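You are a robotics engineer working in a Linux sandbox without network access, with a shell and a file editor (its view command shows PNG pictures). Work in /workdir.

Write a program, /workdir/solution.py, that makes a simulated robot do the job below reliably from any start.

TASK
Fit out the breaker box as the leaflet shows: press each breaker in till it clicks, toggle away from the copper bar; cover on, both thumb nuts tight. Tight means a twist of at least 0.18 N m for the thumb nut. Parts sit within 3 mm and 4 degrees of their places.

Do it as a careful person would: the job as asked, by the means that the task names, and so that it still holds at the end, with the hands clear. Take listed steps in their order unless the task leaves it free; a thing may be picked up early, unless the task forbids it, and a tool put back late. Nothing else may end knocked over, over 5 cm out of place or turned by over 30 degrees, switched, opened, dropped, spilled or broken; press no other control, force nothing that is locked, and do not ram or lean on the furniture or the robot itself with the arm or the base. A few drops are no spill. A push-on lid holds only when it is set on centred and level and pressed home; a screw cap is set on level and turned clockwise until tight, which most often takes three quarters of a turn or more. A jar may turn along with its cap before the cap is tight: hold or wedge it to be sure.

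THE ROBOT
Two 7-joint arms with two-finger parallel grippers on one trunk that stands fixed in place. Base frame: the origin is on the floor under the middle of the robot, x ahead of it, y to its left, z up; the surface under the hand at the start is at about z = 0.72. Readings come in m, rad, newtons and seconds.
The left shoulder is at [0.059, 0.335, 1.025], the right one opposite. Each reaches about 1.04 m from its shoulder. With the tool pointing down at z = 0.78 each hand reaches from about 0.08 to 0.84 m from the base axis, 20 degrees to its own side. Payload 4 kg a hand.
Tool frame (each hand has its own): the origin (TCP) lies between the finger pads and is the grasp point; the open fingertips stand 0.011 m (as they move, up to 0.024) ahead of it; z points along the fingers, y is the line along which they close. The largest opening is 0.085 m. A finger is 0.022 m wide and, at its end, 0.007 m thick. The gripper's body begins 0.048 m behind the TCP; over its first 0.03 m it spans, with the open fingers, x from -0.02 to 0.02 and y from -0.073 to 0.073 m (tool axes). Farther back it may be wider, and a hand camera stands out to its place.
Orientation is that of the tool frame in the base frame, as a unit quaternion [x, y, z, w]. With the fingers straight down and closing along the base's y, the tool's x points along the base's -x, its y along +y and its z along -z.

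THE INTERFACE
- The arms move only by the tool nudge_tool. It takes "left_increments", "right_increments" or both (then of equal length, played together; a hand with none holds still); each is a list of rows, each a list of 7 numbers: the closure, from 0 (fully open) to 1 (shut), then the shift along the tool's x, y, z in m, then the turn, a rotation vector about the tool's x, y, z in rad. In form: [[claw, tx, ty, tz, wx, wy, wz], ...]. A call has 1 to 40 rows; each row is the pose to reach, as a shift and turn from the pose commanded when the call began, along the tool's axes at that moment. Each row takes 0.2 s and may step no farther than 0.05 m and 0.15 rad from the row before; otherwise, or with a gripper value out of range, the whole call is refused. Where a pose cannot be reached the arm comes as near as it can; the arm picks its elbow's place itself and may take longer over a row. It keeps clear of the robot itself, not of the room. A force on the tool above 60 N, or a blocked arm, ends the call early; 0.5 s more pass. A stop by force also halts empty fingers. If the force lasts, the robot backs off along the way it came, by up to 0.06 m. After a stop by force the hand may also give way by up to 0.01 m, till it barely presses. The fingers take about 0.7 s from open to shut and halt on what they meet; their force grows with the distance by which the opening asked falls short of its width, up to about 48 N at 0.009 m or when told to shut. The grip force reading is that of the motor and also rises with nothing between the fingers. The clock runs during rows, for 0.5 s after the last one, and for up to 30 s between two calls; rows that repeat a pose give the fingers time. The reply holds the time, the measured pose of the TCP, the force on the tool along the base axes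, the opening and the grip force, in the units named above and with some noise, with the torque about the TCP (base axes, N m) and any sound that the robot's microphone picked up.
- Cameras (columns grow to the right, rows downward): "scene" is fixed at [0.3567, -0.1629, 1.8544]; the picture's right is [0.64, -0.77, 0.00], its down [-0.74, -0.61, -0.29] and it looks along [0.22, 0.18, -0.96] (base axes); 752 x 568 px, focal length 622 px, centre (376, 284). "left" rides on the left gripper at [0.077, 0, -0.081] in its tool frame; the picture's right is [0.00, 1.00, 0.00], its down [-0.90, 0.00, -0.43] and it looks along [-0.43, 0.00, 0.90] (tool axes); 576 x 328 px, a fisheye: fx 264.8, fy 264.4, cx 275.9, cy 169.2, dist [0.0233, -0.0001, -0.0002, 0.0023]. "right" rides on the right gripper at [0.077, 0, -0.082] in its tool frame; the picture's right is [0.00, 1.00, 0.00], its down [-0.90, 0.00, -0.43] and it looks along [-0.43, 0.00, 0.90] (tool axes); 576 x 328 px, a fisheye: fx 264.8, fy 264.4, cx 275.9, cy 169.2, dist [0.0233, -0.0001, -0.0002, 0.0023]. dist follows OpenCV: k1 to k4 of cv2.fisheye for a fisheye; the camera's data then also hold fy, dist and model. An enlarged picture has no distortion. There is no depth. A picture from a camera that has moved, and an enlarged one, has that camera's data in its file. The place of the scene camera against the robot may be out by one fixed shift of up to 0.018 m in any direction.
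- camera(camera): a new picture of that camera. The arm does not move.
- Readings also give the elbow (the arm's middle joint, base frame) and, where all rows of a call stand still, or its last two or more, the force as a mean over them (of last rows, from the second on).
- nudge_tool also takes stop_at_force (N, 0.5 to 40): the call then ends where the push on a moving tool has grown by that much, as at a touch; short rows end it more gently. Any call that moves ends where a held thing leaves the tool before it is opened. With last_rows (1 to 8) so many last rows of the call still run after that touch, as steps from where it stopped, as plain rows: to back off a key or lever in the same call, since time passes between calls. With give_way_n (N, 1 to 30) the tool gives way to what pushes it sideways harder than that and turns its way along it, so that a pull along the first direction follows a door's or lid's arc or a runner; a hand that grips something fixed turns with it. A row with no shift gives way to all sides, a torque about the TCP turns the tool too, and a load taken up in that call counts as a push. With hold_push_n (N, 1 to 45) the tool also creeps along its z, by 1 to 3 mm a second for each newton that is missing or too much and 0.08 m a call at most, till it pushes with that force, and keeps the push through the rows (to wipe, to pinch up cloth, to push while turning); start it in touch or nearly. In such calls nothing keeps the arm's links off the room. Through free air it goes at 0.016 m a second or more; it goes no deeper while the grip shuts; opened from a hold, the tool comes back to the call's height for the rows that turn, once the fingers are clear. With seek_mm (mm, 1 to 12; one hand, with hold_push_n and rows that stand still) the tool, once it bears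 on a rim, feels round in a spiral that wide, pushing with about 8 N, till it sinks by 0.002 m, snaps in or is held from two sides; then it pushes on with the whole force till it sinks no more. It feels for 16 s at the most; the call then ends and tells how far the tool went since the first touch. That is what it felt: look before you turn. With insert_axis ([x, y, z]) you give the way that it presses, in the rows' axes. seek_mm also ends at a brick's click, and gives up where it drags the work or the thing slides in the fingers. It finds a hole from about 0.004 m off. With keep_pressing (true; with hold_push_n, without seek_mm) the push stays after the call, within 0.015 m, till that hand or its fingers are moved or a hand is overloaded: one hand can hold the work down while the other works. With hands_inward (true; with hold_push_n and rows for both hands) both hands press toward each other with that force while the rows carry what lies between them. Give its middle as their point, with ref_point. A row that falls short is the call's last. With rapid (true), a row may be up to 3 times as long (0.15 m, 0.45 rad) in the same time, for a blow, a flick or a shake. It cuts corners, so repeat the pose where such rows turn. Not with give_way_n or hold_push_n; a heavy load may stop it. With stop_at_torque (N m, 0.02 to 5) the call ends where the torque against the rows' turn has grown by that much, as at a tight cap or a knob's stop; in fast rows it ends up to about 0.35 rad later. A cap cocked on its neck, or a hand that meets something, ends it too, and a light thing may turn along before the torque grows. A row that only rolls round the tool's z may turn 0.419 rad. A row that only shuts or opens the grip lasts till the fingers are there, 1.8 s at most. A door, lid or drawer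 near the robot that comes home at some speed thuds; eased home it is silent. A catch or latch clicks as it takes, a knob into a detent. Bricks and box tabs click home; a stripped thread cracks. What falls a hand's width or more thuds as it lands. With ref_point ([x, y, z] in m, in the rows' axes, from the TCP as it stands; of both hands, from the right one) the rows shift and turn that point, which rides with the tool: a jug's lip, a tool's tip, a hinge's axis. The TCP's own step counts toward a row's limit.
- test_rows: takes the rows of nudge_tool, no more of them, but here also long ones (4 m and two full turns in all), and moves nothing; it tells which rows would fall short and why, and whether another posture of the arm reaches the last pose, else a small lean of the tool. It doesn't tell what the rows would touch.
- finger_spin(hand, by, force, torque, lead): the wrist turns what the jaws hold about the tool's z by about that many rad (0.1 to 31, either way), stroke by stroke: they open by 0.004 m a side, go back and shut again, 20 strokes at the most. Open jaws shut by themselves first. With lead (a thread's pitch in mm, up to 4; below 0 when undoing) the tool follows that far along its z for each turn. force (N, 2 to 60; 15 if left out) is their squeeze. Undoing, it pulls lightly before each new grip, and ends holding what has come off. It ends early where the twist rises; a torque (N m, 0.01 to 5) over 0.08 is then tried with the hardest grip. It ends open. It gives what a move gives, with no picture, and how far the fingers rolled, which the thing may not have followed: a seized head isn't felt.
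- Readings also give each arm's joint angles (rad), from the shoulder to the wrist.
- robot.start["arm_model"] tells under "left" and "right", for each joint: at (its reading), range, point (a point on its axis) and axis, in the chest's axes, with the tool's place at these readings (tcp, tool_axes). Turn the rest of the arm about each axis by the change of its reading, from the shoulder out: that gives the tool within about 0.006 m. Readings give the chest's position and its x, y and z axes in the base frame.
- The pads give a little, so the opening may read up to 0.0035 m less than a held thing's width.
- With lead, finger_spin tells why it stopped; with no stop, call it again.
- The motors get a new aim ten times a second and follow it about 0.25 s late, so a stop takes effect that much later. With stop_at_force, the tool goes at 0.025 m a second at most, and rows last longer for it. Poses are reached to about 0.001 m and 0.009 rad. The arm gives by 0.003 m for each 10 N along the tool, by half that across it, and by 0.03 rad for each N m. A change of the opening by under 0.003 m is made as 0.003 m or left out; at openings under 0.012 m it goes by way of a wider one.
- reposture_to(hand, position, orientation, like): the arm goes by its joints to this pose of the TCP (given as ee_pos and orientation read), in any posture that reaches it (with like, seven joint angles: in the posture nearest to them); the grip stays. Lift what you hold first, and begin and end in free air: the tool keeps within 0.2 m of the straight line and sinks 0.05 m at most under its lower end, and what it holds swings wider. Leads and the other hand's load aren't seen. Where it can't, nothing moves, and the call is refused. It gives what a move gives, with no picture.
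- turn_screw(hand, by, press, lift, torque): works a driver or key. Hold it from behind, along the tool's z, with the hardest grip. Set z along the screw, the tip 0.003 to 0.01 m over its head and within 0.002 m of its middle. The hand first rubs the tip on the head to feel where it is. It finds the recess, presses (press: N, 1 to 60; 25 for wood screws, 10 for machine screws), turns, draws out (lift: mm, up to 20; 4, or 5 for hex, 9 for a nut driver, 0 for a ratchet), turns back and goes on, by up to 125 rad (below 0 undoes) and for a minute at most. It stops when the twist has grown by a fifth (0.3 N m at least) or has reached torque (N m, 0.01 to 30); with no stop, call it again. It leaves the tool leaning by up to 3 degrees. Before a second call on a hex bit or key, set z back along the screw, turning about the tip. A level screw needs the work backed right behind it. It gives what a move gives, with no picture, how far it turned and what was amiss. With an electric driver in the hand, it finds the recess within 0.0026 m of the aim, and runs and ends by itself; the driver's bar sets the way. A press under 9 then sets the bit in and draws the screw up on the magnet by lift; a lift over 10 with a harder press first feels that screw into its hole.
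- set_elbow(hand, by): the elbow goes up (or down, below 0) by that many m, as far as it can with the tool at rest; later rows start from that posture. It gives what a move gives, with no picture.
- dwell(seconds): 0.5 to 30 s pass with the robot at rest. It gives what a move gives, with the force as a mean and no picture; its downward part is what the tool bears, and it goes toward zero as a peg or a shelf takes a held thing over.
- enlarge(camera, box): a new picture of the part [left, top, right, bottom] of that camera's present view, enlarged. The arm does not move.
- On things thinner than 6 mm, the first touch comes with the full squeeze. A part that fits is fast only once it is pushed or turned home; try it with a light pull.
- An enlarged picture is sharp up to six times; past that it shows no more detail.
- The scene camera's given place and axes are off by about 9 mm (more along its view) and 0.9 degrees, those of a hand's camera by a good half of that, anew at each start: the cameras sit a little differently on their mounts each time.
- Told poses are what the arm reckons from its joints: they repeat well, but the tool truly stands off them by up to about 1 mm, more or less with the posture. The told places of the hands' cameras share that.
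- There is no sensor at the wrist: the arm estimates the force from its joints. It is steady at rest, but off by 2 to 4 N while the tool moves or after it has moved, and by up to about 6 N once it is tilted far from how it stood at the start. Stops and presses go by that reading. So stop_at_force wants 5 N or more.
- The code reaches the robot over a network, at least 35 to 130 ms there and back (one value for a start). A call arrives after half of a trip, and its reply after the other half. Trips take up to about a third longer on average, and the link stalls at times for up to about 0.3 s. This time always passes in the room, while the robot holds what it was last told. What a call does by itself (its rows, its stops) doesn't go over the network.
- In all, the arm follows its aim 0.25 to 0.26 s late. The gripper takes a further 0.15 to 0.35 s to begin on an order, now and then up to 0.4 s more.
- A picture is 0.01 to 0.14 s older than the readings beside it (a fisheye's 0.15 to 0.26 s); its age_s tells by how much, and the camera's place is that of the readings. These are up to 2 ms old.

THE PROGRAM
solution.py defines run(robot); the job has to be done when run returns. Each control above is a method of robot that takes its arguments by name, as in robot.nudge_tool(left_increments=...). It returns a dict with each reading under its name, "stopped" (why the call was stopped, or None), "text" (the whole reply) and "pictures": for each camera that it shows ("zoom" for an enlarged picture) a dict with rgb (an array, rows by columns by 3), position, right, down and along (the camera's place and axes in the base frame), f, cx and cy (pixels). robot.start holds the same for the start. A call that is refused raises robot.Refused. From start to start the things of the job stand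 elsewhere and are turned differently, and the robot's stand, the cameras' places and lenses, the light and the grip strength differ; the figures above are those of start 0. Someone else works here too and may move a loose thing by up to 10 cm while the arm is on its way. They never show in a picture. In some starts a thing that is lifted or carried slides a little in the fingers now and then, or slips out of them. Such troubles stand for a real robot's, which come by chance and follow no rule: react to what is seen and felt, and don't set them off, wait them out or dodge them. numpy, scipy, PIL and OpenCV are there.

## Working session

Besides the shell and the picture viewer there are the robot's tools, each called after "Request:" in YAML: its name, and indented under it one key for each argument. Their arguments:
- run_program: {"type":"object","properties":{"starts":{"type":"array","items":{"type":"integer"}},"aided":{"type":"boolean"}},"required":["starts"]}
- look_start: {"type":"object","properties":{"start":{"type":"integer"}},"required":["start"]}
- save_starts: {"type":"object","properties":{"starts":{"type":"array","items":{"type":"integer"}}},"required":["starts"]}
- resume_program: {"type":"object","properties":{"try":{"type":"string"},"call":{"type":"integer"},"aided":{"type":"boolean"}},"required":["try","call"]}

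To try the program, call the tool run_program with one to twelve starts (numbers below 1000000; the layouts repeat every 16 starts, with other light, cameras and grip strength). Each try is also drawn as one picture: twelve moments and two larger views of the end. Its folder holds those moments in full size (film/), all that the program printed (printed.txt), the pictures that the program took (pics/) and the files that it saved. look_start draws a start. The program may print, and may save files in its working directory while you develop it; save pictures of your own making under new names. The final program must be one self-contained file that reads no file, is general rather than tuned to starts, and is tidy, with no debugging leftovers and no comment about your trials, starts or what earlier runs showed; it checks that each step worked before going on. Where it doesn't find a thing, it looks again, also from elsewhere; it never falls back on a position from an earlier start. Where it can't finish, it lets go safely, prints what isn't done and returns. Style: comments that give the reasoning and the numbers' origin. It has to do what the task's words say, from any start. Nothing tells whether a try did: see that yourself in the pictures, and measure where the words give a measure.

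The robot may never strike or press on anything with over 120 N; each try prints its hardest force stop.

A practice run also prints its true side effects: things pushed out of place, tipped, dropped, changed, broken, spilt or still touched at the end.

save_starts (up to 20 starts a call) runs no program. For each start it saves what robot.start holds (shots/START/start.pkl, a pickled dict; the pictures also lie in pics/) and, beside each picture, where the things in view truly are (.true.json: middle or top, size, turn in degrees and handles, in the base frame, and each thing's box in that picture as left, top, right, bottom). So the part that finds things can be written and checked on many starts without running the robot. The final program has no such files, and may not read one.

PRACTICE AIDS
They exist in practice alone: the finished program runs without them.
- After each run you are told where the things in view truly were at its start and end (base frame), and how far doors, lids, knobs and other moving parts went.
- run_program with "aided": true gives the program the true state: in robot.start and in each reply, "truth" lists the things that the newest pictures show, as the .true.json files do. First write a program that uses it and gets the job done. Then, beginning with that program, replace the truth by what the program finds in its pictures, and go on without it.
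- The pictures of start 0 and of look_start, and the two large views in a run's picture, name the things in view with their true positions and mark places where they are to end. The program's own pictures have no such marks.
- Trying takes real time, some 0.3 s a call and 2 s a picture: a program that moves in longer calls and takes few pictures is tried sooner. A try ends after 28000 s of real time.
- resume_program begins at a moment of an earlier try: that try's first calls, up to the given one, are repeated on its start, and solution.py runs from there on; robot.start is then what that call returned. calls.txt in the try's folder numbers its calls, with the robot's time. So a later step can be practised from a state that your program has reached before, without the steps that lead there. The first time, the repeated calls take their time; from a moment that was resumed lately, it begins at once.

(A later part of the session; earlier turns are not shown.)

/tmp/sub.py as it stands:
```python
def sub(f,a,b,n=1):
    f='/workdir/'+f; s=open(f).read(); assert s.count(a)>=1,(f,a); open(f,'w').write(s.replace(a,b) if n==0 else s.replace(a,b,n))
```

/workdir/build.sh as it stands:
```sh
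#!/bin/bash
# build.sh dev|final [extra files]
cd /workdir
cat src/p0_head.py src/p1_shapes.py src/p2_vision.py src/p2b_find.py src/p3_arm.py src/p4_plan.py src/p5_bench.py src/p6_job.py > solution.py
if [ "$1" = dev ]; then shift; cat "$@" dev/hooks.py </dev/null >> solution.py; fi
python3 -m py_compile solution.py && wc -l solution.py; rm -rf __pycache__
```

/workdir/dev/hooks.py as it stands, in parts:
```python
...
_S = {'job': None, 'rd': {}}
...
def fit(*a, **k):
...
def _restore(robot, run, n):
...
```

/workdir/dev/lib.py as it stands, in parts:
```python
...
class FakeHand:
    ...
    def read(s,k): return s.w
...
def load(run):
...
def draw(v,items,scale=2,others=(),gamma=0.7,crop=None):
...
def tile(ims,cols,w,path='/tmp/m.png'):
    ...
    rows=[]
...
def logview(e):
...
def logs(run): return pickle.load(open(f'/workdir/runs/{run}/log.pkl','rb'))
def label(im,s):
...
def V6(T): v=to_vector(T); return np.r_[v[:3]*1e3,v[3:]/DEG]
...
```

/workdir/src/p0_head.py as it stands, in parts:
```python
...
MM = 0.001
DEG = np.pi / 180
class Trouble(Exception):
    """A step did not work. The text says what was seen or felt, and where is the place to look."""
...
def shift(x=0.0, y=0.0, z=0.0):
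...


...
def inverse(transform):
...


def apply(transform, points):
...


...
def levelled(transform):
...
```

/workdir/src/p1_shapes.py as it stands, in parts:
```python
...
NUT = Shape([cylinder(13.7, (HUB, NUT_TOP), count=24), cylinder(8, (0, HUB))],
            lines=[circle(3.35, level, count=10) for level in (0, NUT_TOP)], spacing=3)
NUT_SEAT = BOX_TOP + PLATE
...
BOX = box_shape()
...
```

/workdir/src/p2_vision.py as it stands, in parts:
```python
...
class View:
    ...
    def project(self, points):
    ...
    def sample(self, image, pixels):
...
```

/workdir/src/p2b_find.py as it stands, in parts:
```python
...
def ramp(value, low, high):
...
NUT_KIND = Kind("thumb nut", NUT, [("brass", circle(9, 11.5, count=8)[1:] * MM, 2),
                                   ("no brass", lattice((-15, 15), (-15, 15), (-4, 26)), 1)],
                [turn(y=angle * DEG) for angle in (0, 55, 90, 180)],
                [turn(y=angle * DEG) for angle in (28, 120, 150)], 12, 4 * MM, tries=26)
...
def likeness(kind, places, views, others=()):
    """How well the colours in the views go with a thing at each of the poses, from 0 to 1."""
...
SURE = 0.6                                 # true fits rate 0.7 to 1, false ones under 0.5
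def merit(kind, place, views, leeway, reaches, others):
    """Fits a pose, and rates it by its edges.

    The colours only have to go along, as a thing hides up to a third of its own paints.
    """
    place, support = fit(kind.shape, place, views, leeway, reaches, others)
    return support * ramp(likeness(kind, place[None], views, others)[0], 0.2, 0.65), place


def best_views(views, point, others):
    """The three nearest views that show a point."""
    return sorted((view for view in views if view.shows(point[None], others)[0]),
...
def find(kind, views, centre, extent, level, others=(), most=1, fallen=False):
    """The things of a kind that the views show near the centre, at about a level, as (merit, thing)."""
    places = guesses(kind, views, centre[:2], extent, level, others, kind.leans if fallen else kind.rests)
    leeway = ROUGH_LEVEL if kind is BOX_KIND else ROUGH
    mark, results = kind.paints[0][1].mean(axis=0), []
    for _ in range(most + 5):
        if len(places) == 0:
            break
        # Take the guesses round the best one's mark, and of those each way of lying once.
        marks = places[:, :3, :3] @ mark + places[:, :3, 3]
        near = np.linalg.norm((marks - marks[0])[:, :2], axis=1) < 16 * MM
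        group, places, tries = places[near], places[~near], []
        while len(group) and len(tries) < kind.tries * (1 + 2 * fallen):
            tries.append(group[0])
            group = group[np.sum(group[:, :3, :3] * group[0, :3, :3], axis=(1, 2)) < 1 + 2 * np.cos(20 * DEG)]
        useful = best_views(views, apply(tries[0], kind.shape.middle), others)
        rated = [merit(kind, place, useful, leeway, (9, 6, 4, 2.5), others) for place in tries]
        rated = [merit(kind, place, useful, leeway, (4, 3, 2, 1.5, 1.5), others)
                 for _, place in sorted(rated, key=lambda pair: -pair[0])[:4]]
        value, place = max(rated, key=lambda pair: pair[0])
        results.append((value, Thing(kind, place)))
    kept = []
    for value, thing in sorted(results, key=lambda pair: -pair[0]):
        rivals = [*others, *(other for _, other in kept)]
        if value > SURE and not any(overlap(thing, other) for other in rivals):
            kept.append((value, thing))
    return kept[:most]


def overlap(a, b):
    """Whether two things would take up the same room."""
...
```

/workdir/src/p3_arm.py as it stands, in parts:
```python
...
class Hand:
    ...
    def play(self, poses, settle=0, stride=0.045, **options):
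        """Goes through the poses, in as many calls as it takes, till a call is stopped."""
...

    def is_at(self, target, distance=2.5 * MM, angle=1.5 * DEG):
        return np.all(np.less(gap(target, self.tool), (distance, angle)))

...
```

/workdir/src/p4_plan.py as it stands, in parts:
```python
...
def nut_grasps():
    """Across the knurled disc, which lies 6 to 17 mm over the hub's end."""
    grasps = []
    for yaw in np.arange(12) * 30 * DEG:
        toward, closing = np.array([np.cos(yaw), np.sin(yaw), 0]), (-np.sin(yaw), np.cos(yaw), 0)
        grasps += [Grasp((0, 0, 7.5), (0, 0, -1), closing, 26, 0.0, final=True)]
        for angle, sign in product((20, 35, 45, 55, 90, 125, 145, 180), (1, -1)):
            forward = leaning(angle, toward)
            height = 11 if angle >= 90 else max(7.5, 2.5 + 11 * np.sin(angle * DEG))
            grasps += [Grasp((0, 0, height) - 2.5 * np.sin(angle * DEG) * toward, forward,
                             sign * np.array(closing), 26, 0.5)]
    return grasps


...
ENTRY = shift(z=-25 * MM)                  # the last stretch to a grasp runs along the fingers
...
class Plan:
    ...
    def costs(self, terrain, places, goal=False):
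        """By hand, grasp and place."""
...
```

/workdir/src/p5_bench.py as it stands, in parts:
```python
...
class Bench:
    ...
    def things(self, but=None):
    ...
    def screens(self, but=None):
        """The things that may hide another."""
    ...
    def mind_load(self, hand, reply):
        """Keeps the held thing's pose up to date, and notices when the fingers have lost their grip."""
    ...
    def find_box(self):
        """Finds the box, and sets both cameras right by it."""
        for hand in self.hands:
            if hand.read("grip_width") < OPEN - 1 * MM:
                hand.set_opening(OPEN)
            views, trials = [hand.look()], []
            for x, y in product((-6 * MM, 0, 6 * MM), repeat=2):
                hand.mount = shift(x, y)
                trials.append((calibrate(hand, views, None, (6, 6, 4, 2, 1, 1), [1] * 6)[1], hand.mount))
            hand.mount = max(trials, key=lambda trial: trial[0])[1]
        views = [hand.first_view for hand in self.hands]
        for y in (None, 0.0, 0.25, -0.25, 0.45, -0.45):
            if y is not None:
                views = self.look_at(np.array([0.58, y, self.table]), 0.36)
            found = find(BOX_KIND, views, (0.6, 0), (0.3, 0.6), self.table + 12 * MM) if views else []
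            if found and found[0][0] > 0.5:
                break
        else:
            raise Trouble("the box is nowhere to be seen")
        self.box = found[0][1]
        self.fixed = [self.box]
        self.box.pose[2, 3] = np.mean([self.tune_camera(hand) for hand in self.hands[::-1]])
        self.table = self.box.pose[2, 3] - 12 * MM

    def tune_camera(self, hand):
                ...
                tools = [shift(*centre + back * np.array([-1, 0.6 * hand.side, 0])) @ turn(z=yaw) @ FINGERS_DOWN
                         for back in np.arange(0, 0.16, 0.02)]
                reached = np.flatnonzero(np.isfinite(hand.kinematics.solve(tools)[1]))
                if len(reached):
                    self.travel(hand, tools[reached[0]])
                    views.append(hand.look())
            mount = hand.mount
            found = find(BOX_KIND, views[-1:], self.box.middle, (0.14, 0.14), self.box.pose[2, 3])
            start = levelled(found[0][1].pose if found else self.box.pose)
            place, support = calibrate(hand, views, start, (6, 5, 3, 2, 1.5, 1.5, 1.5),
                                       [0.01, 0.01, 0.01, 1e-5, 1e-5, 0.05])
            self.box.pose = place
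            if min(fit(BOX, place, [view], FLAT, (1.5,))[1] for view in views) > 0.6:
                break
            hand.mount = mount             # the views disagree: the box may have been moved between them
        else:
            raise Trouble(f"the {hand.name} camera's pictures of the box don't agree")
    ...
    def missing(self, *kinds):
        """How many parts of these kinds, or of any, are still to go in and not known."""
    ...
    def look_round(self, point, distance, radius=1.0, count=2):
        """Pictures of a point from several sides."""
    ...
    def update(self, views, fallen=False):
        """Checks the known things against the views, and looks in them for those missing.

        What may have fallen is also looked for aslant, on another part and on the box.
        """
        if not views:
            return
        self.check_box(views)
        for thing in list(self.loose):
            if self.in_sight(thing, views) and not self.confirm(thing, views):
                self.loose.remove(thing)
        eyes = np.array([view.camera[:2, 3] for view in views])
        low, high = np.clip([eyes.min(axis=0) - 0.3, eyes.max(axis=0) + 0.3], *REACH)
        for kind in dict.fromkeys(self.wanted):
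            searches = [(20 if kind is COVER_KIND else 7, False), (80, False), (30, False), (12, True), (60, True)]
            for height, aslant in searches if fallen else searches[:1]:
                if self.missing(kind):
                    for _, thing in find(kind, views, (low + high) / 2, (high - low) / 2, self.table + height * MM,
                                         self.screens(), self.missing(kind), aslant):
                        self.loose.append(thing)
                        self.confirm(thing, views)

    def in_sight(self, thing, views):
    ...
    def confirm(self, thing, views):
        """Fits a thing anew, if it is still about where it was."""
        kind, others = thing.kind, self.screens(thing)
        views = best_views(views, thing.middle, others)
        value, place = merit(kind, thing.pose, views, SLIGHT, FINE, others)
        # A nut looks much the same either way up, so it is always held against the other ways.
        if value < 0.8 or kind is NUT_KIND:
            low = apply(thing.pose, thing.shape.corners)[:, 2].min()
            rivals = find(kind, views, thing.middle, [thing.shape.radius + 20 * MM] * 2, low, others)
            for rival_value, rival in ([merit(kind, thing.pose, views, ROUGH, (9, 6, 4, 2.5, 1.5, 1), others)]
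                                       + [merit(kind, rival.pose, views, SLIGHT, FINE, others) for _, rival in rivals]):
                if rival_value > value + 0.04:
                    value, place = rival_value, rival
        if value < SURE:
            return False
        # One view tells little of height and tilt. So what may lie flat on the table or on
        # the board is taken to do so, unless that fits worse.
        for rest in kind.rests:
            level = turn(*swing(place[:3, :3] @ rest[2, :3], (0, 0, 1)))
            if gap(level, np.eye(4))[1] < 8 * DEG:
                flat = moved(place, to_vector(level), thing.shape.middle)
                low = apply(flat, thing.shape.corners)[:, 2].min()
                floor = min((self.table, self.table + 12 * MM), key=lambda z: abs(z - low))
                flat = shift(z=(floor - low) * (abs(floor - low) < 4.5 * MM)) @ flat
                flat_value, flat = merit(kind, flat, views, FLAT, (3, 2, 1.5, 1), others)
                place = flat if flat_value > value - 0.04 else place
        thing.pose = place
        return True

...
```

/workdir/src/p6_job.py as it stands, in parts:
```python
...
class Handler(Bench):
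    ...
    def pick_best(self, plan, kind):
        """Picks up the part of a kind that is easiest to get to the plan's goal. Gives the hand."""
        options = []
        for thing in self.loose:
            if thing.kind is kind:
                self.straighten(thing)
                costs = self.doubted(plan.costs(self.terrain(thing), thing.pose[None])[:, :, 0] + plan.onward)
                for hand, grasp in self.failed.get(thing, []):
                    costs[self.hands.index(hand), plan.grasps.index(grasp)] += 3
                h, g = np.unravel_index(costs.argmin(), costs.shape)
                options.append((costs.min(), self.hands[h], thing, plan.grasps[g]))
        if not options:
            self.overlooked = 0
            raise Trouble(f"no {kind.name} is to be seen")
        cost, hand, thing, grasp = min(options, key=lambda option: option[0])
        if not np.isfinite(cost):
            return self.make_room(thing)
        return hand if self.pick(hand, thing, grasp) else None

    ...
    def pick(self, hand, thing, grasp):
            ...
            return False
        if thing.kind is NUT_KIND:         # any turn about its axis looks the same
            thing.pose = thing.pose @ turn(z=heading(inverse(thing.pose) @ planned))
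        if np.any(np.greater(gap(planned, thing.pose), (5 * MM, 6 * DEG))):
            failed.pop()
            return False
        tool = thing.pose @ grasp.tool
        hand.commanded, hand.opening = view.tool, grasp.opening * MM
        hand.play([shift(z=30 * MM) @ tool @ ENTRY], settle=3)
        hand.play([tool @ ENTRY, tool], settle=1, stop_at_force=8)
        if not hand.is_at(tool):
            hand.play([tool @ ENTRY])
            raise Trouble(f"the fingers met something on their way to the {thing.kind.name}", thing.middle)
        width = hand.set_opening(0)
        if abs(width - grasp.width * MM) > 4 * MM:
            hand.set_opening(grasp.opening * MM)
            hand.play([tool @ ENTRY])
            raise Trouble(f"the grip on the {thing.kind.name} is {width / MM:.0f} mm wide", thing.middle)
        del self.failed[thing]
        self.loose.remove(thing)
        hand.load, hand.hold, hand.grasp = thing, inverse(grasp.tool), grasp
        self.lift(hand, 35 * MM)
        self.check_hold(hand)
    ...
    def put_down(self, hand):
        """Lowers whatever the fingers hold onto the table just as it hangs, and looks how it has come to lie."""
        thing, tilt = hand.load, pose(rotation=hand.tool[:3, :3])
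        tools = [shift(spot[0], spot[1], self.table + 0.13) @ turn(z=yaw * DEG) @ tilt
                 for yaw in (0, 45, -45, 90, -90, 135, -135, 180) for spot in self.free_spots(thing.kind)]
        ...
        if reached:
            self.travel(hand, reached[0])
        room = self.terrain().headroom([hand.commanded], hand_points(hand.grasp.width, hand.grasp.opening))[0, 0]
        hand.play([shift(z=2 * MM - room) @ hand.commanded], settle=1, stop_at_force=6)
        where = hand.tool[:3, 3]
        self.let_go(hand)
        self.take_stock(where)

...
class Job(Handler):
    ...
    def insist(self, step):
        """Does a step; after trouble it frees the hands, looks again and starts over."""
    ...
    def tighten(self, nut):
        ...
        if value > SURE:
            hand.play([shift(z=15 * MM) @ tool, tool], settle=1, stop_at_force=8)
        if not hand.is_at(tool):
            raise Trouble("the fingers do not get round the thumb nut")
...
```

View /tmp/m.png

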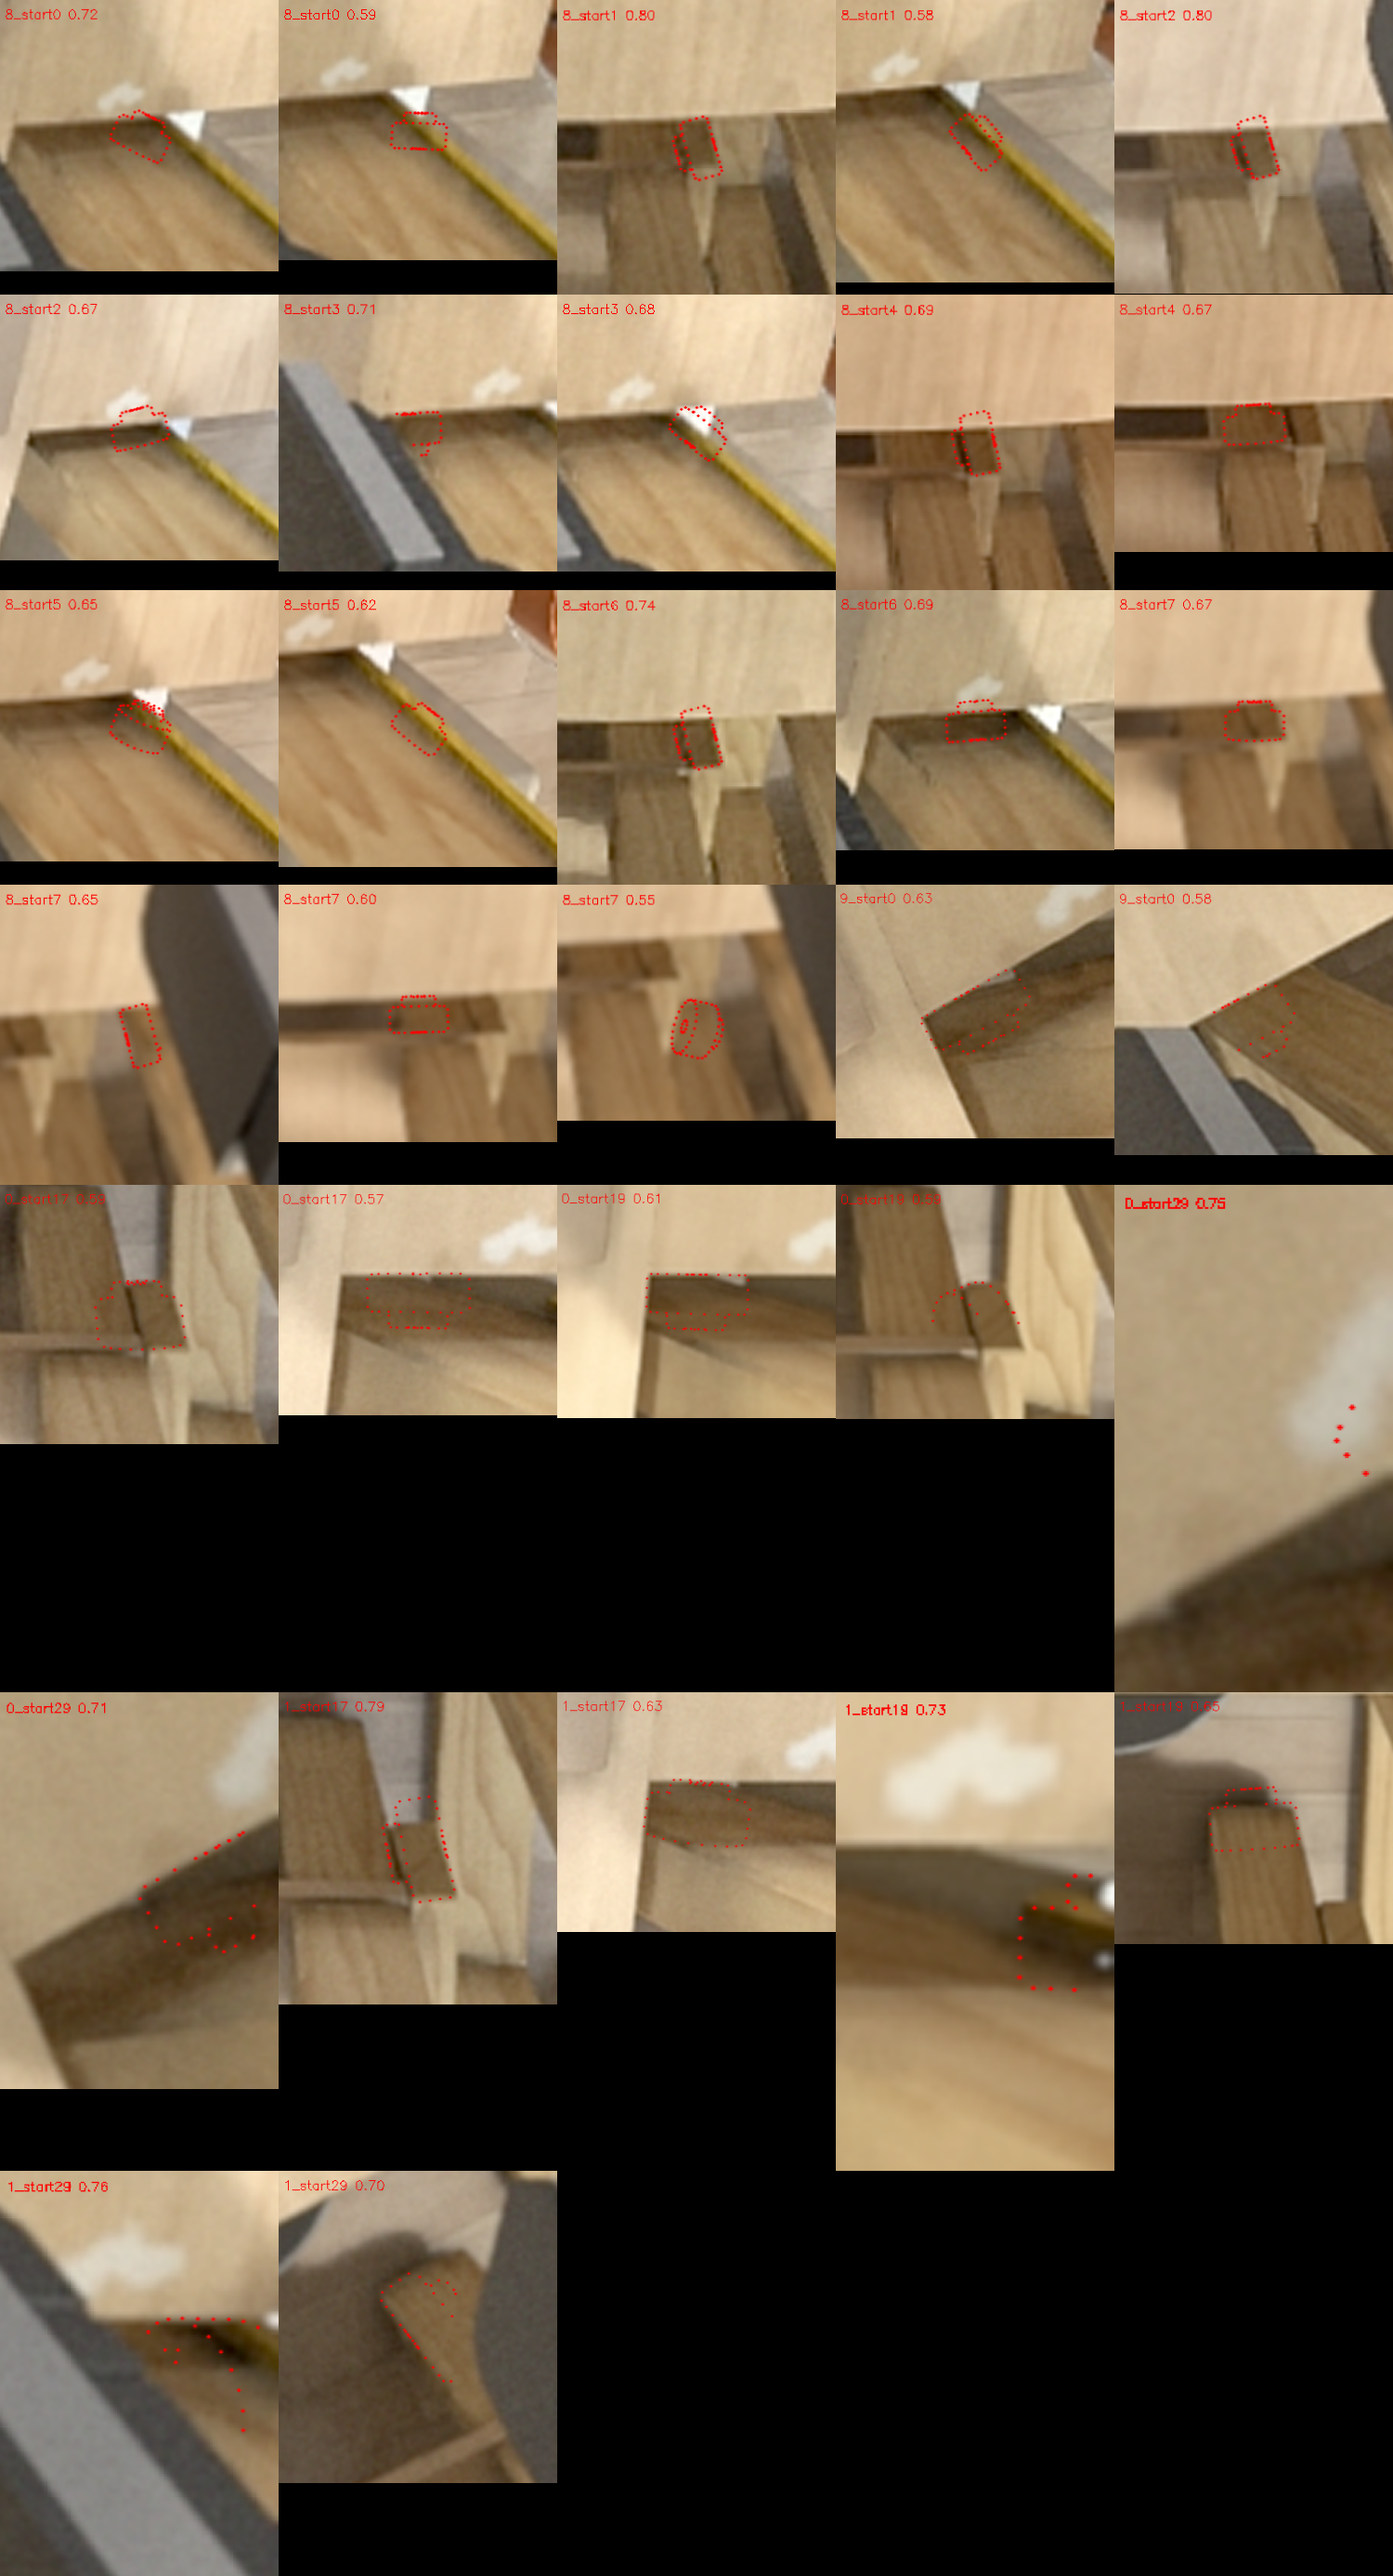

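```bash
cd /workdir && cat > /tmp/t9.py <<'E'
exec(open('/workdir/dev/lib.py').read())
L=logs('015_start17'); ims=[]
FLAT = [3 * MM, 3 * MM, 1 * MM, 0.05 * DEG, 0.05 * DEG, 3 * DEG]
for i,side in ((17,-1),(20,-1),(23,-1),(35,1)):
    v=logview(L[i]); B=v.things[0].pose
    nut=B@shift(side*.13,0,(NUT_SEAT+6)*MM)
    p,s=fit(NUT,nut,[v],FLAT,(5,4,3,2,1.5,1,1))
    print(i,s,likeness(NUT_KIND,p[None],[v])[0],V6(inverse(nut)@p),np.median(v.sample(v.rgb,v.project(apply(p,NUT_KIND.paints[0][1])))*v.hand.balance,0))
    ims.append(label(draw(v,[(NUT,p)],scale=1),i))
tile(ims,4,350)
E
python3 /tmp/t9.py
```

```text
17 0.9951921443250727 0.38054252 [ 0.77  0.53  0.31  0.    0.   -0.07] [262.65 254.72 203.25]
20 0.994191143283232 0.4474807 [ 0.5   0.56  0.36  0.    0.   -0.14] [262.61 254.55 191.21]
23 0.9967287233806549 0.92072695 [ 1.07  0.37  0.39 -0.    0.   -0.12] [204.22 161.44  79.85]
35 0.9962255514879277 0.95238096 [-0.13 -0.51  0.33  0.   -0.    0.19] [143.53 112.55  53.83]
```

View /tmp/m.png

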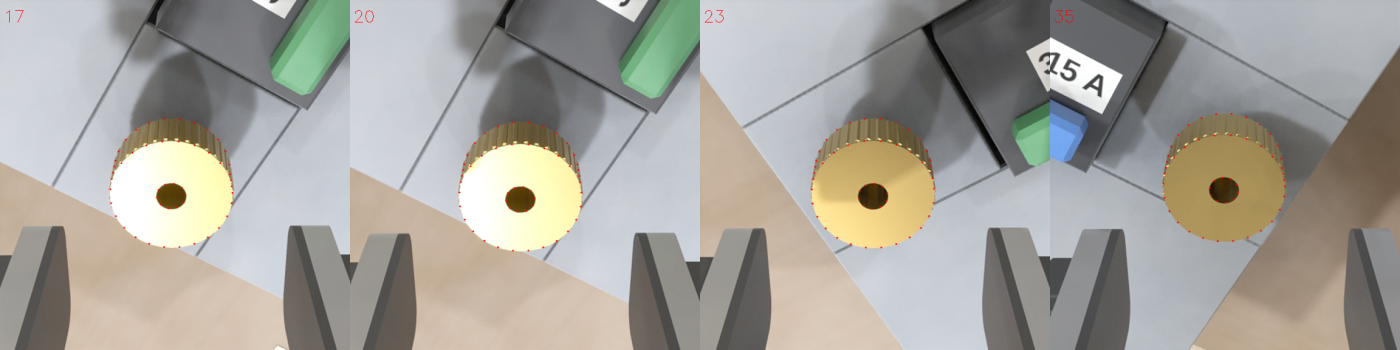

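```bash
cd /workdir && cat > /tmp/e1.py <<'E'
exec(open('/tmp/sub.py').read())
sub('src/p2b_find.py','''    place, support = fit(kind.shape, place, views, leeway, reaches, others)
    return support * ramp(likeness(kind, place[None], views, others)[0], 0.2, 0.65), place
''','''    place, support = fit(kind.shape, place, views, leeway, reaches, others)
    colours = ramp(likeness(kind, place[None], views, others)[0], 0.2, 0.65)
    if kind is NUT_KIND:                   # brass may glare white, and nothing else has its shape
        colours = max(colours, ramp(support, 0.8, 0.9))
    return support * colours, place
''')
sub('src/p2b_find.py','''    """The things of a kind that the views show near the centre, at about a level, as (merit, thing)."""''',
'''    """The things of a kind that the views show near the centre, at about a level, the surest first.

    most: how many there can be; five more spots than that are tried.
    """''')
sub('src/p2b_find.py','''        rivals = [*others, *(other for _, other in kept)]
        if value > SURE and not any(overlap(thing, other) for other in rivals):
            kept.append((value, thing))
    return kept[:most]
''','''        if value > SURE and not any(overlap(thing, other) for other in (*others, *kept)):
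            kept.append(thing)
    return kept
''')
sub('src/p5_bench.py','''            if found and found[0][0] > 0.5:
''','''            if found:
''')
sub('src/p5_bench.py','self.box = found[0][1]','self.box = found[0]')
sub('src/p5_bench.py','levelled(found[0][1].pose if found else self.box.pose)','levelled((found or [self.box])[0].pose)')
sub('src/p5_bench.py','''                    for _, thing in find(kind, views, (low + high) / 2, (high - low) / 2, self.table + height * MM,
                                         self.screens(), self.missing(kind), aslant):
                        self.loose.append(thing)
                        self.confirm(thing, views)
''','''                    for thing in find(kind, views, (low + high) / 2, (high - low) / 2, self.table + height * MM,
                                      self.screens(), self.missing(kind), aslant):
                        if self.missing(kind):
                            self.admit(thing, views)

    def admit(self, thing, views):
        """Adds a thing to the known ones, if two pictures bear it out.

        What a single one shows may be something else, farther along its line of sight.
        """
        views = best_views(views, thing.middle, self.screens())
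        self.loose.append(thing)
        if len(views) < 2:
            views += self.look_round(thing.middle, 0.27, thing.shape.radius + 60 * MM)
        if len(views) < 2 or not self.confirm(thing, views):
            self.loose.remove(thing)
''')
sub('src/p5_bench.py','for _, rival in rivals]','for rival in rivals]')
sub('src/p4_plan.py','which lies 6 to 17 mm','which lies 5 to 17 mm')
E
python3 /tmp/e1.py; grep -n "find(" src/*.py; tail -25 runs/012_start17/log.txt | cut -c1-200; tail -5 runs/012_start17/calls.txt | cut -c1-200; python3 -c "
import pickle;print(list(pickle.load(open('runs/012_start17/snaps.pkl','rb')).keys()))"
```

```text
src/p2b_find.py:173:def find(kind, views, centre, extent, level, others=(), most=1, fallen=False):
src/p5_bench.py:152:            found = find(BOX_KIND, views, (0.6, 0), (0.3, 0.6), self.table + 12 * MM) if views else []
src/p5_bench.py:179:            found = find(BOX_KIND, views[-1:], self.box.middle, (0.14, 0.14), self.box.pose[2, 3])
src/p5_bench.py:266:                    for thing in find(kind, views, (low + high) / 2, (high - low) / 2, self.table + height * MM,
src/p5_bench.py:295:            rivals = find(kind, views, thing.middle, [thing.shape.radius + 20 * MM] * 2, low, others)
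 1115.5  lower -> -0.3 in box [-130.1   -0.4   82.7    0.2   -0.3    0.3]
 1116.7 over 0 -2 nut [-0.1 -0.5  5.8] F [4.7 0.8 3.5] T [ 9.  2. 17.]
 1117.8 #534 nudge_ l {'stop_at_force': 6} p [594.1 206.3 849.1] F [0.6 1.  0.1] w 0.0  row 1 (left hand): TOUCH
 1119.0 TROUBLE in mind_load ('the thumb nut slipped in the left hand',) [594.  206.8 825.6]
 1119.0 Traceback (most recent call last):
  File "solution.py", line 1828, in run
    try: globals().get('_test', _run)(robot)
         ~~~~~~~~~~~~~~~~~~~~~~~~~~~~^^^^^^^
  File "solution.py", line 1719, in _test
    job.lower(hand, shift(z=-6 * MM) @ g); st('  touch')
    ~~~~~~~~~^^^^^^^^^^^^^^^^^^^^^^^^^^^^
  File "solution.py", line 1771, in g
    try: r = f(self, *a, **k)
             ~^^^^^^^^^^^^^^^
  File "solution.py", line 1590, in lower
    self.mind_load(hand, hand.play([place @ inverse(hand.hold)], settle=1, stop_at_force=force))
    ~~~~~~~~~~~~~~^^^^^^^^^^^^^^^^^^^^^^^^^^^^^^^^^^^^^^^^^^^^^^^^^^^^^^^^^^^^^^^^^^^^^^^^^^^^^^
  File "solution.py", line 1771, in g
    try: r = f(self, *a, **k)
             ~^^^^^^^^^^^^^^^
  File "solution.py", line 1163, in mind_load
    raise Trouble(f"the {thing.kind.name} slipped in the {hand.name} hand", thing.middle)
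<run_path>.Trouble: the thumb nut slipped in the left hand

 1119.0 END cpu 1.491670638
531 1114.4 s nudge_tool
532 1115.5 s nudge_tool
533 1116.7 s nudge_tool
534 1117.8 s nudge_tool
535 1119.0 s nudge_tool
['start']
```

```bash
cd /workdir && cat > /tmp/x3.py <<'E'
def _fresh(job, robot):
    job.hands[0].readings.update({k: v for k, v in robot.start.items() if k != 'pictures'})
    for h in job.hands: h.commanded = h.tool; h.load = None
def _with_trouble(job, where):
    real = job.steps[0][1]; first = [1]
    def step():
        if first: first.pop(); raise Trouble('staged', np.array(where))
        real()
    job.steps[0] = (job.steps[0][0], step)
def _test(robot):
    job = _restore(robot, "011_start17", 485); _fresh(job, robot); _S['n'] = 535
    job.hands[0].opening = 0
    _with_trouble(job, (0.594, 0.207, 0.826))
    job.tighten = lambda nut: (_ for _ in ()).throw(SystemExit)
    try: job.insist(job.steps[0][1])
    except SystemExit: pass
E
./build.sh dev /tmp/x3.py
```

```text
1986 solution.py
```

Request:
resume_program:
  try: "012_start17"
  call: 535
  aided: true

```text
start 17: the program ran to its end; ended at 1282 s after 79 calls; force stops 0; side effects: none; picture: runs/016_start17/film.png
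truly, at the start (base frame, m): breaker cover middle [0.595, -0.26, 0.753], turned -90.0 degrees; double breaker middle [0.829, 0.3, 0.751], turned -5.0 degrees; ground-fault breaker middle [0.541, 0.533, 0.742], turned 90.0 degrees; single breaker middle [0.741, 0.49, 0.744], turned 162.0 degrees; single breaker middle [0.744, 0.289, 0.744], turned 122.0 degrees; ground-fault breaker middle [0.684, 0.404, 0.744], turned 92.0 degrees; single breaker middle [0.648, 0.327, 0.744], turned 128.0 degrees; single breaker middle [0.459, 0.257, 0.74], turned -180.0 degrees; thumb nut middle [0.734, -0.071, 0.74], turned -94.0 degrees; thumb nut middle [0.765, -0.21, 0.74], turned 83.0 degrees; breaker box middle [0.595, 0.08, 0.771], turned -90.0 degrees; breaker box kit board middle [0.64, 0.04, 0.73], turned -90.0 degrees
truly, at the end (base frame, m): breaker cover middle [0.596, 0.08, 0.811], turned -90.0 degrees; double breaker middle [0.596, 0.157, 0.782], turned -90.0 degrees; ground-fault breaker middle [0.596, 0.042, 0.782], turned -90.0 degrees; single breaker middle [0.596, 0.017, 0.782], turned -91.0 degrees; single breaker middle [0.596, 0.068, 0.782], turned -90.0 degrees; ground-fault breaker middle [0.596, 0.118, 0.782], turned -90.0 degrees; single breaker middle [0.596, 0.093, 0.782], turned -90.0 degrees; single breaker middle [0.596, -0.009, 0.782], turned -90.0 degrees; thumb nut middle [0.597, 0.209, 0.815], turned 65.0 degrees; thumb nut middle [0.636, 0.193, 0.814], turned 163.0 degrees; breaker box middle [0.596, 0.08, 0.771], turned -90.0 degrees; breaker box kit board middle [0.64, 0.04, 0.73], turned -90.0 degrees; breaker box leaflet middle [0.902, 0.04, 0.853], turned -90.0 degrees
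Trouble: staged.
```

```bash
cd /workdir && cat runs/016_start17/log.txt | cut -c1-210; cat tools/show.py
```

```text
    0.0 FREE_HANDS 0.6
 1122.9 #536 nudge_ l {'stop_at_force': 20} p [592.5 207.  920. ] F [-0.8  1.7  1.4] w 0.0  
 1122.9 TAKE_STOCK 0.6
 1125.8 #539 pic 0 l look_at look_round
 1128.0 #541 pic 1 l look_at look_round
 1128.0  box True 0.81 0.81 5 [-0.2  1.1  0.  -0.2]
 1128.0  confirm thumb nut True 0.94 42 [0.77, 0.98] [ 0.1 -3.9 -0.3 -0.   0.  -0. ]
 1140.5 #545 pic 2 r look_at look_round
 1143.0 #547 pic 3 r look_at look_round
 1143.0  confirm thumb nut False 0.02 30 [0.06, 0.05] [-0. -0.  0. -0. -0.  0.]
 1143.0 STOCK  [('thu', [733, -76, 741], 0)] missing ['thumb nut']
 1151.6 #550 pic 4 l look_at take_stock
 1151.6  box True 0.69 0.69 5 [-0.2 -0.   0.   0. ]
 1151.6  confirm thumb nut True 0.94 44 [0.98, 0.98] [-0.2  0.3  0.2  0.   0.  -0.2]
 1156.1 #552 pic 5 l look_at look_round
 1159.2 #554 pic 6 l look_at look_round
 1159.2  confirm thumb nut False 0.01 50 [0.15, 0.03] [-0.  0.  0.  0. -0. -0.]
 1166.2 #556 pic 7 l look_at look_round
 1169.5 #558 pic 8 l look_at look_round
 1169.5  confirm thumb nut False 0.12 2 [0.12, 0.06] [ 0.  0.  0.  0.  0. -0.]
 1175.3 #560 pic 9 l look_at look_round
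 1179.0 #562 pic 10 l look_at look_round
 1179.0  confirm thumb nut False 0.15 2 [0.15, 0.16] [ 0.  0. -0.  0. -0.  0.]
 1183.9 #564 pic 11 l look_at look_round
 1187.2 #566 pic 12 l look_at look_round
 1187.2  confirm thumb nut False 0.11 2 [0.11, 0.15] [ 0. -0.  0.  0. -0. -0.]
 1187.2  confirm thumb nut True 0.69 60 [0.63, 0.7] [ 0.1 -0.1  0.1 -0.4 -0.1  2.2]
 1187.2 STOCK {'fallen': True} [('thu', [733, -75, 741], 0), ('thu', [621, 203, 815], 90)] missing []
 1187.2 SNAP 566 the left thumb nut
 1187.2 START_NUT 8.8
 1187.2 PICK left thumb nut [732.8 -75.5 741.3] tilt 0 width 26 final False fwd [ 0.3 -0.  -0.9] tooltilt 20
 1195.9 #568 pic 13 l pick g
 1195.9  confirm thumb nut True 0.97 59 [0.97, 0.96] [-0.2  3.3 -0.8  0.   0.  -0. ]
 1201.3 #570 nudge_ l {'stop_at_force': 8} p [725.6 -71.2 762. ] F [ 0.7 -0.2  0.8] w 39.6  
 1205.1 #572 nudge_ l {'stop_at_force': 20} p [725.9 -70.4 797.7] F [ 1.7 -1.2 -0.5] w 26.4  
 1205.1 #573 pic 14 l check_hold g
 1205.1  hold True 0.98 0.98 1 [ 0.8 -0.  -0.3 -0.  -0.2 -0. ]
 1205.1 SET_ASIDE 11.3
 1212.9 #576 pic 15 l check_hold g
 1212.9  hold True 0.98 0.98 1 [ 0.8 -0.1 -0.3 -0.  -0.3 -0. ]
 1215.2 #577 nudge_ l {'stop_at_force': 6} p [392.5 -80.8 750.1] F [0.2 1.7 3. ] w 26.4  row 2 (left hand): TOUCH
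 1215.2  lower -> 2.0 in box [ 161.  -209.2  -11.5   -0.1   -0.1  -89.7]
 1218.8 PICK left thumb nut [384.3 -80.5 728.4] tilt 0 width 26 final True fwd [ 0.  0. -1.] tooltilt 0
 1228.1 #582 pic 16 l pick g
 1228.1  confirm thumb nut True 0.97 64 [0.97, 0.97] [ 1.2  1.6  0.1 -0.   0.   0.3]
 1233.0 #584 nudge_ l {'stop_at_force': 8} p [383.4 -81.4 752.5] F [0.4 0.4 1.8] w 39.9  
 1237.0 #586 nudge_ l {'stop_at_force': 20} p [383.3 -80.9 787.3] F [-0.6  1.9  0.7] w 26.4  
 1237.0 #587 pic 17 l check_hold g
 1237.0  hold True 1.0 1.0 1 [ 0.  -0.   0.5 -0.   0.4  0. ]
 1241.0 #589 pic 18 l aim g
 1241.0  hold True 1.0 1.0 1 [-0.2 -0.1  0.9 -0.   0.2  0. ]
 1241.0  box True 0.83 0.83 5 [-1.   0.3  0.   0.4]
 1241.0 SNAP 589 fetched
 1242.3 #590 nudge_ l {'stop_at_force': 20} p [595.3 209.7 860.3] F [2.  1.8 0.9] w 26.4  
 1242.3  lower -> 0.7 in box [-130.8   -1.4   95.7   -0.2   -0.    -0.1]
 1242.3 #591 pic 19 l aim g
 1242.3  hold True 0.99 0.99 1 [-0.  -0.1  0.6 -0.  -0.   0. ]
 1242.3  box True 0.83 0.83 5 [ 0.9 -0.2  0.  -0.1]
 1243.9 #592 nudge_ l {'stop_at_force': 10} p [596.9 209.  847.4] F [0.1 1.7 3.7] w 26.4  
 1243.9  lower -> 1.1 in box [-131.1    0.5   83.1    0.1   -0.3    0.5]
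 1244.9 #593 nudge_ l {'stop_at_force': 6} p [597.2 208.4 847. ] F [0.2 0.4 0. ] w 26.4  row 1 (left hand): TOUCH
 1244.9  lower -> 11.7 in box [-130.5    0.8   82.7    0.1   -0.3    0.5]
 1246.7 #594 nudge_ l {'hold_push_n': 6} p [596.7 208.6 846.7] F [-1.3  0.9  4.2] w 26.4  
 1250.5 #595 nudge_ l {'hold_push_n': 6} p [596.4 208.4 841.6] F [1.5 1.1 0. ] w 26.4  
 1252.7 #596 nudge_ l {'hold_push_n': 1} p [596.3 209.3 841.1] F [0.6 2.7 0.4] w 26.0  
 1254.1  FAST False
 1255.4 #598 nudge_ l {'stop_at_force': 20} p [596.6 208.7 858.7] F [1.4 1.7 0.7] w 26.0  
 1259.2 #599 nudge_ l {'stop_at_force': 20} p [596.4 206.6 860. ] F [-1.  1.  1.] w 26.0  
 1259.2  lower -> 0.7 in box [-128.8    0.2   95.7    0.5   -0.    -0.2]
 1259.2 #600 pic 20 l aim g
 1259.2  hold True 0.99 0.99 1 [-0.3 -0.   2.  -0.   0.1  0. ]
 1259.2  box True 0.83 0.83 5 [ 0.3 -0.2  0.   0. ]
 1260.7 #601 nudge_ l {'stop_at_force': 10} p [595.5 206.5 848.1] F [1.8 1.6 0.2] w 26.0  
 1260.7  lower -> 0.4 in box [-128.7   -0.9   82.4   -0.3   -0.1    0.2]
 1261.9 #602 nudge_ l {'stop_at_force': 6} p [596.5 207.  841.5] F [-0.3 -0.2 -0.2] w 26.0  row 2 (left hand): TOUCH
 1261.9  lower -> 4.8 in box [-129.1    0.1   75.8   -0.3   -0.3    0.2]
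 1263.7 #603 nudge_ l {'hold_push_n': 6} p [596.6 207.  841.5] F [-2.7 -0.1  5.9] w 26.0  
 1267.5 #604 nudge_ l {'hold_push_n': 6} p [594.8 209.6 840.9] F [-5.   2.7  4.7] w 26.0  
 1269.8 #605 nudge_ l {'hold_push_n': 1} p [594.8 209.6 840.9] F [-3.8  2.1  0.4] w 26.0  
 1272.4  FAST True
 1279.8 #612 pic 21 l look_at look_round
 1282.3 #614 pic 22 l look_at look_round
 1282.3  box True 0.91 0.91 5 [-1.7 -1.3 -0.  -0. ]
 1282.3  ON STUD [1.0, 1.0, 1.0] [ 0.7  0.2  6.  -0.   0.  -0. ]
 1282.3 END cpu 15.270546049
# show.py run cols width idx... : logged pictures with what the program believed before each
exec(open('/workdir/dev/lib.py').read())
L=logs(sys.argv[1]); ims=[]
for i in sys.argv[4:]:
    plain=i.endswith('p'); i=int(i.rstrip('p')); e=L[i]; v=logview(e)
    items=[(KINDS[e['load']].shape,v.tool@e['hold'])] if e['load'] else []
    items+=[(t.shape,t.pose) for t in v.things]
    ims.append(label(draw(v,[] if plain else items,2),f"{i} {e['who'][-2]}"))
tile(ims,int(sys.argv[2]),int(sys.argv[3]))
```

```bash
cd /workdir && cat > /tmp/e2.py <<'E'
exec(open('/tmp/sub.py').read())
sub('src/p3_arm.py','''    def is_at(self''','''    def feel(self, target, force, slack=2.5 * MM):
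        """Goes to a pose till it touches.

        The force is only reckoned, and now and then stops the tool in free air. So a stop
        that is more than the slack short of the pose counts only the third time.
        """
        for _ in range(3):
            reply = self.play([target], settle=1, stop_at_force=force)
            if self.is_at(target, slack) or "force" not in (reply["stopped"] or ""):
                break
        return reply

    def is_at(self''')
sub('src/p6_job.py','''        hand.play([shift(z=30 * MM) @ tool @ ENTRY], settle=3)
        hand.play([tool @ ENTRY, tool], settle=1, stop_at_force=8)
        if not hand.is_at(tool):
''','''        hand.play([shift(z=30 * MM) @ tool @ ENTRY], settle=3)
        for target in (tool @ ENTRY, tool):
            hand.feel(target, 8)
            if not hand.is_at(target):
                break
        if not hand.is_at(tool):
''')
sub('src/p6_job.py','''        self.mind_load(hand, hand.play([place @ inverse(hand.hold)], settle=1, stop_at_force=force))
''','''        self.mind_load(hand, hand.feel(place @ inverse(hand.hold), force, 4.5 * MM))
''')
sub('src/p6_job.py','''        hand.play([shift(z=2 * MM - room) @ hand.commanded], settle=1, stop_at_force=6)
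''','''        hand.feel(shift(z=2 * MM - room) @ hand.commanded, 6)
''')
sub('src/p6_job.py','''            hand.play([shift(z=15 * MM) @ tool, tool], settle=1, stop_at_force=8)
''','''            hand.play([shift(z=20 * MM) @ tool], settle=1)
            hand.feel(tool, 8)
''')
sub('src/p6_job.py','''                options.append((costs.min(), self.hands[h], thing, plan.grasps[g]))
''','''                # One that has fallen on the box or into it is in the way there, and goes first.
                astray = np.all(np.abs(apply(inverse(self.box.pose), thing.middle)[:2]) < BOX.bounds[1, :2])
                options.append((costs.min() - 30 * astray, self.hands[h], thing, plan.grasps[g]))
''')
E
python3 /tmp/e2.py; sed -i 's/^    job.tighten = .*$/    job.tighten = lambda nut: (_ for _ in ()).throw(SystemExit)/' /tmp/x3.py; ./build.sh dev /tmp/x3.py; grep -h -o "stopped in [^;]*;.*" runs/01*/printed.txt | head -3; grep -h "row [0-9]" runs/011*/log.txt | grep -v TOUCH | cut -c1-250 | head
```

```text
2004 solution.py
  214.1 #96 nudge_ l {'stop_at_force': 20} p [384.7 -19.5 815.7] F [-1.1  0.9 -0.4] w 32.0  row 1 (left hand): the held thing left the tool
  216.9 #98 nudge_ l {'stop_at_force': 20} p [385.  -19.3 846.2] F [ 0.4 -1.2 -0.2] w 0.0  row 1 (left hand): the held thing left the tool
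  341.6 #155 nudge_ r {} p [387.2 -87.3 798.6] F [1.4 1.  0.8] w 22.8  row 12 (right hand): the held thing left the tool
  621.9 #287 nudge_ l {} p [418.3 -60.6 846.3] F [0.6 0.7 1.7] w 24.0  row 6 (left hand): the held thing left the tool
  401.4 #183 nudge_ l {'stop_at_force': 20} p [651.4 423.  795.7] F [ 1.2  0.2 -0.4] w 0.0  row 2 (left hand): the held thing left the tool
  516.8 #230 nudge_ l {'stop_at_force': 20} p [524.7 400.4 791.9] F [ 1.1  0.6 -1.5] w 28.4  row 2 (left hand): the held thing left the tool
  582.6 #258 nudge_ l {'stop_at_force': 20} p [384.2 -70.  819.6] F [ 1.7 -1.9 -1.7] w 29.3  row 1 (left hand): the held thing left the tool
  731.1 #323 nudge_ l {} p [384.5  49.3 786.9] F [ 2.1 -2.1 -1.2] w 58.3  row 7 (left hand): the held thing left the tool
```

Request:
resume_program:
  try: "012_start17"
  call: 535
  aided: true

```text
start 17: the program ran to its end; ended at 1325 s after 104 calls; force stops 0; side effects: none; picture: runs/017_start17/film.png
truly, at the start (base frame, m): breaker cover middle [0.595, -0.26, 0.753], turned -90.0 degrees; double breaker middle [0.829, 0.3, 0.751], turned -5.0 degrees; ground-fault breaker middle [0.541, 0.533, 0.742], turned 90.0 degrees; single breaker middle [0.741, 0.49, 0.744], turned 162.0 degrees; single breaker middle [0.744, 0.289, 0.744], turned 122.0 degrees; ground-fault breaker middle [0.684, 0.404, 0.744], turned 92.0 degrees; single breaker middle [0.648, 0.327, 0.744], turned 128.0 degrees; single breaker middle [0.459, 0.257, 0.74], turned -180.0 degrees; thumb nut middle [0.734, -0.071, 0.74], turned -94.0 degrees; thumb nut middle [0.765, -0.21, 0.74], turned 83.0 degrees; breaker box middle [0.595, 0.08, 0.771], turned -90.0 degrees; breaker box kit board middle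 [0.64, 0.04, 0.73], turned -90.0 degrees
truly, at the end (base frame, m): breaker cover middle [0.596, 0.08, 0.811], turned -90.0 degrees; double breaker middle [0.596, 0.156, 0.782], turned -90.0 degrees; ground-fault breaker middle [0.596, 0.042, 0.782], turned -90.0 degrees; single breaker middle [0.596, 0.017, 0.782], turned -91.0 degrees; single breaker middle [0.596, 0.067, 0.782], turned -91.0 degrees; ground-fault breaker middle [0.596, 0.118, 0.782], turned -90.0 degrees; single breaker middle [0.596, 0.093, 0.782], turned -90.0 degrees; single breaker middle [0.596, -0.009, 0.782], turned -90.0 degrees; thumb nut middle [0.597, 0.209, 0.815], turned 66.0 degrees; thumb nut middle [0.621, 0.191, 0.813], turned 178.0 degrees; breaker box middle [0.596, 0.08, 0.771], turned -90.0 degrees; breaker box kit board middle [0.64, 0.04, 0.73], turned -90.0 degrees; breaker box leaflet middle [0.902, 0.04, 0.853], turned -90.0 degrees
Trouble: staged.
Trouble: the thumb nut has slid in the fingers.
```

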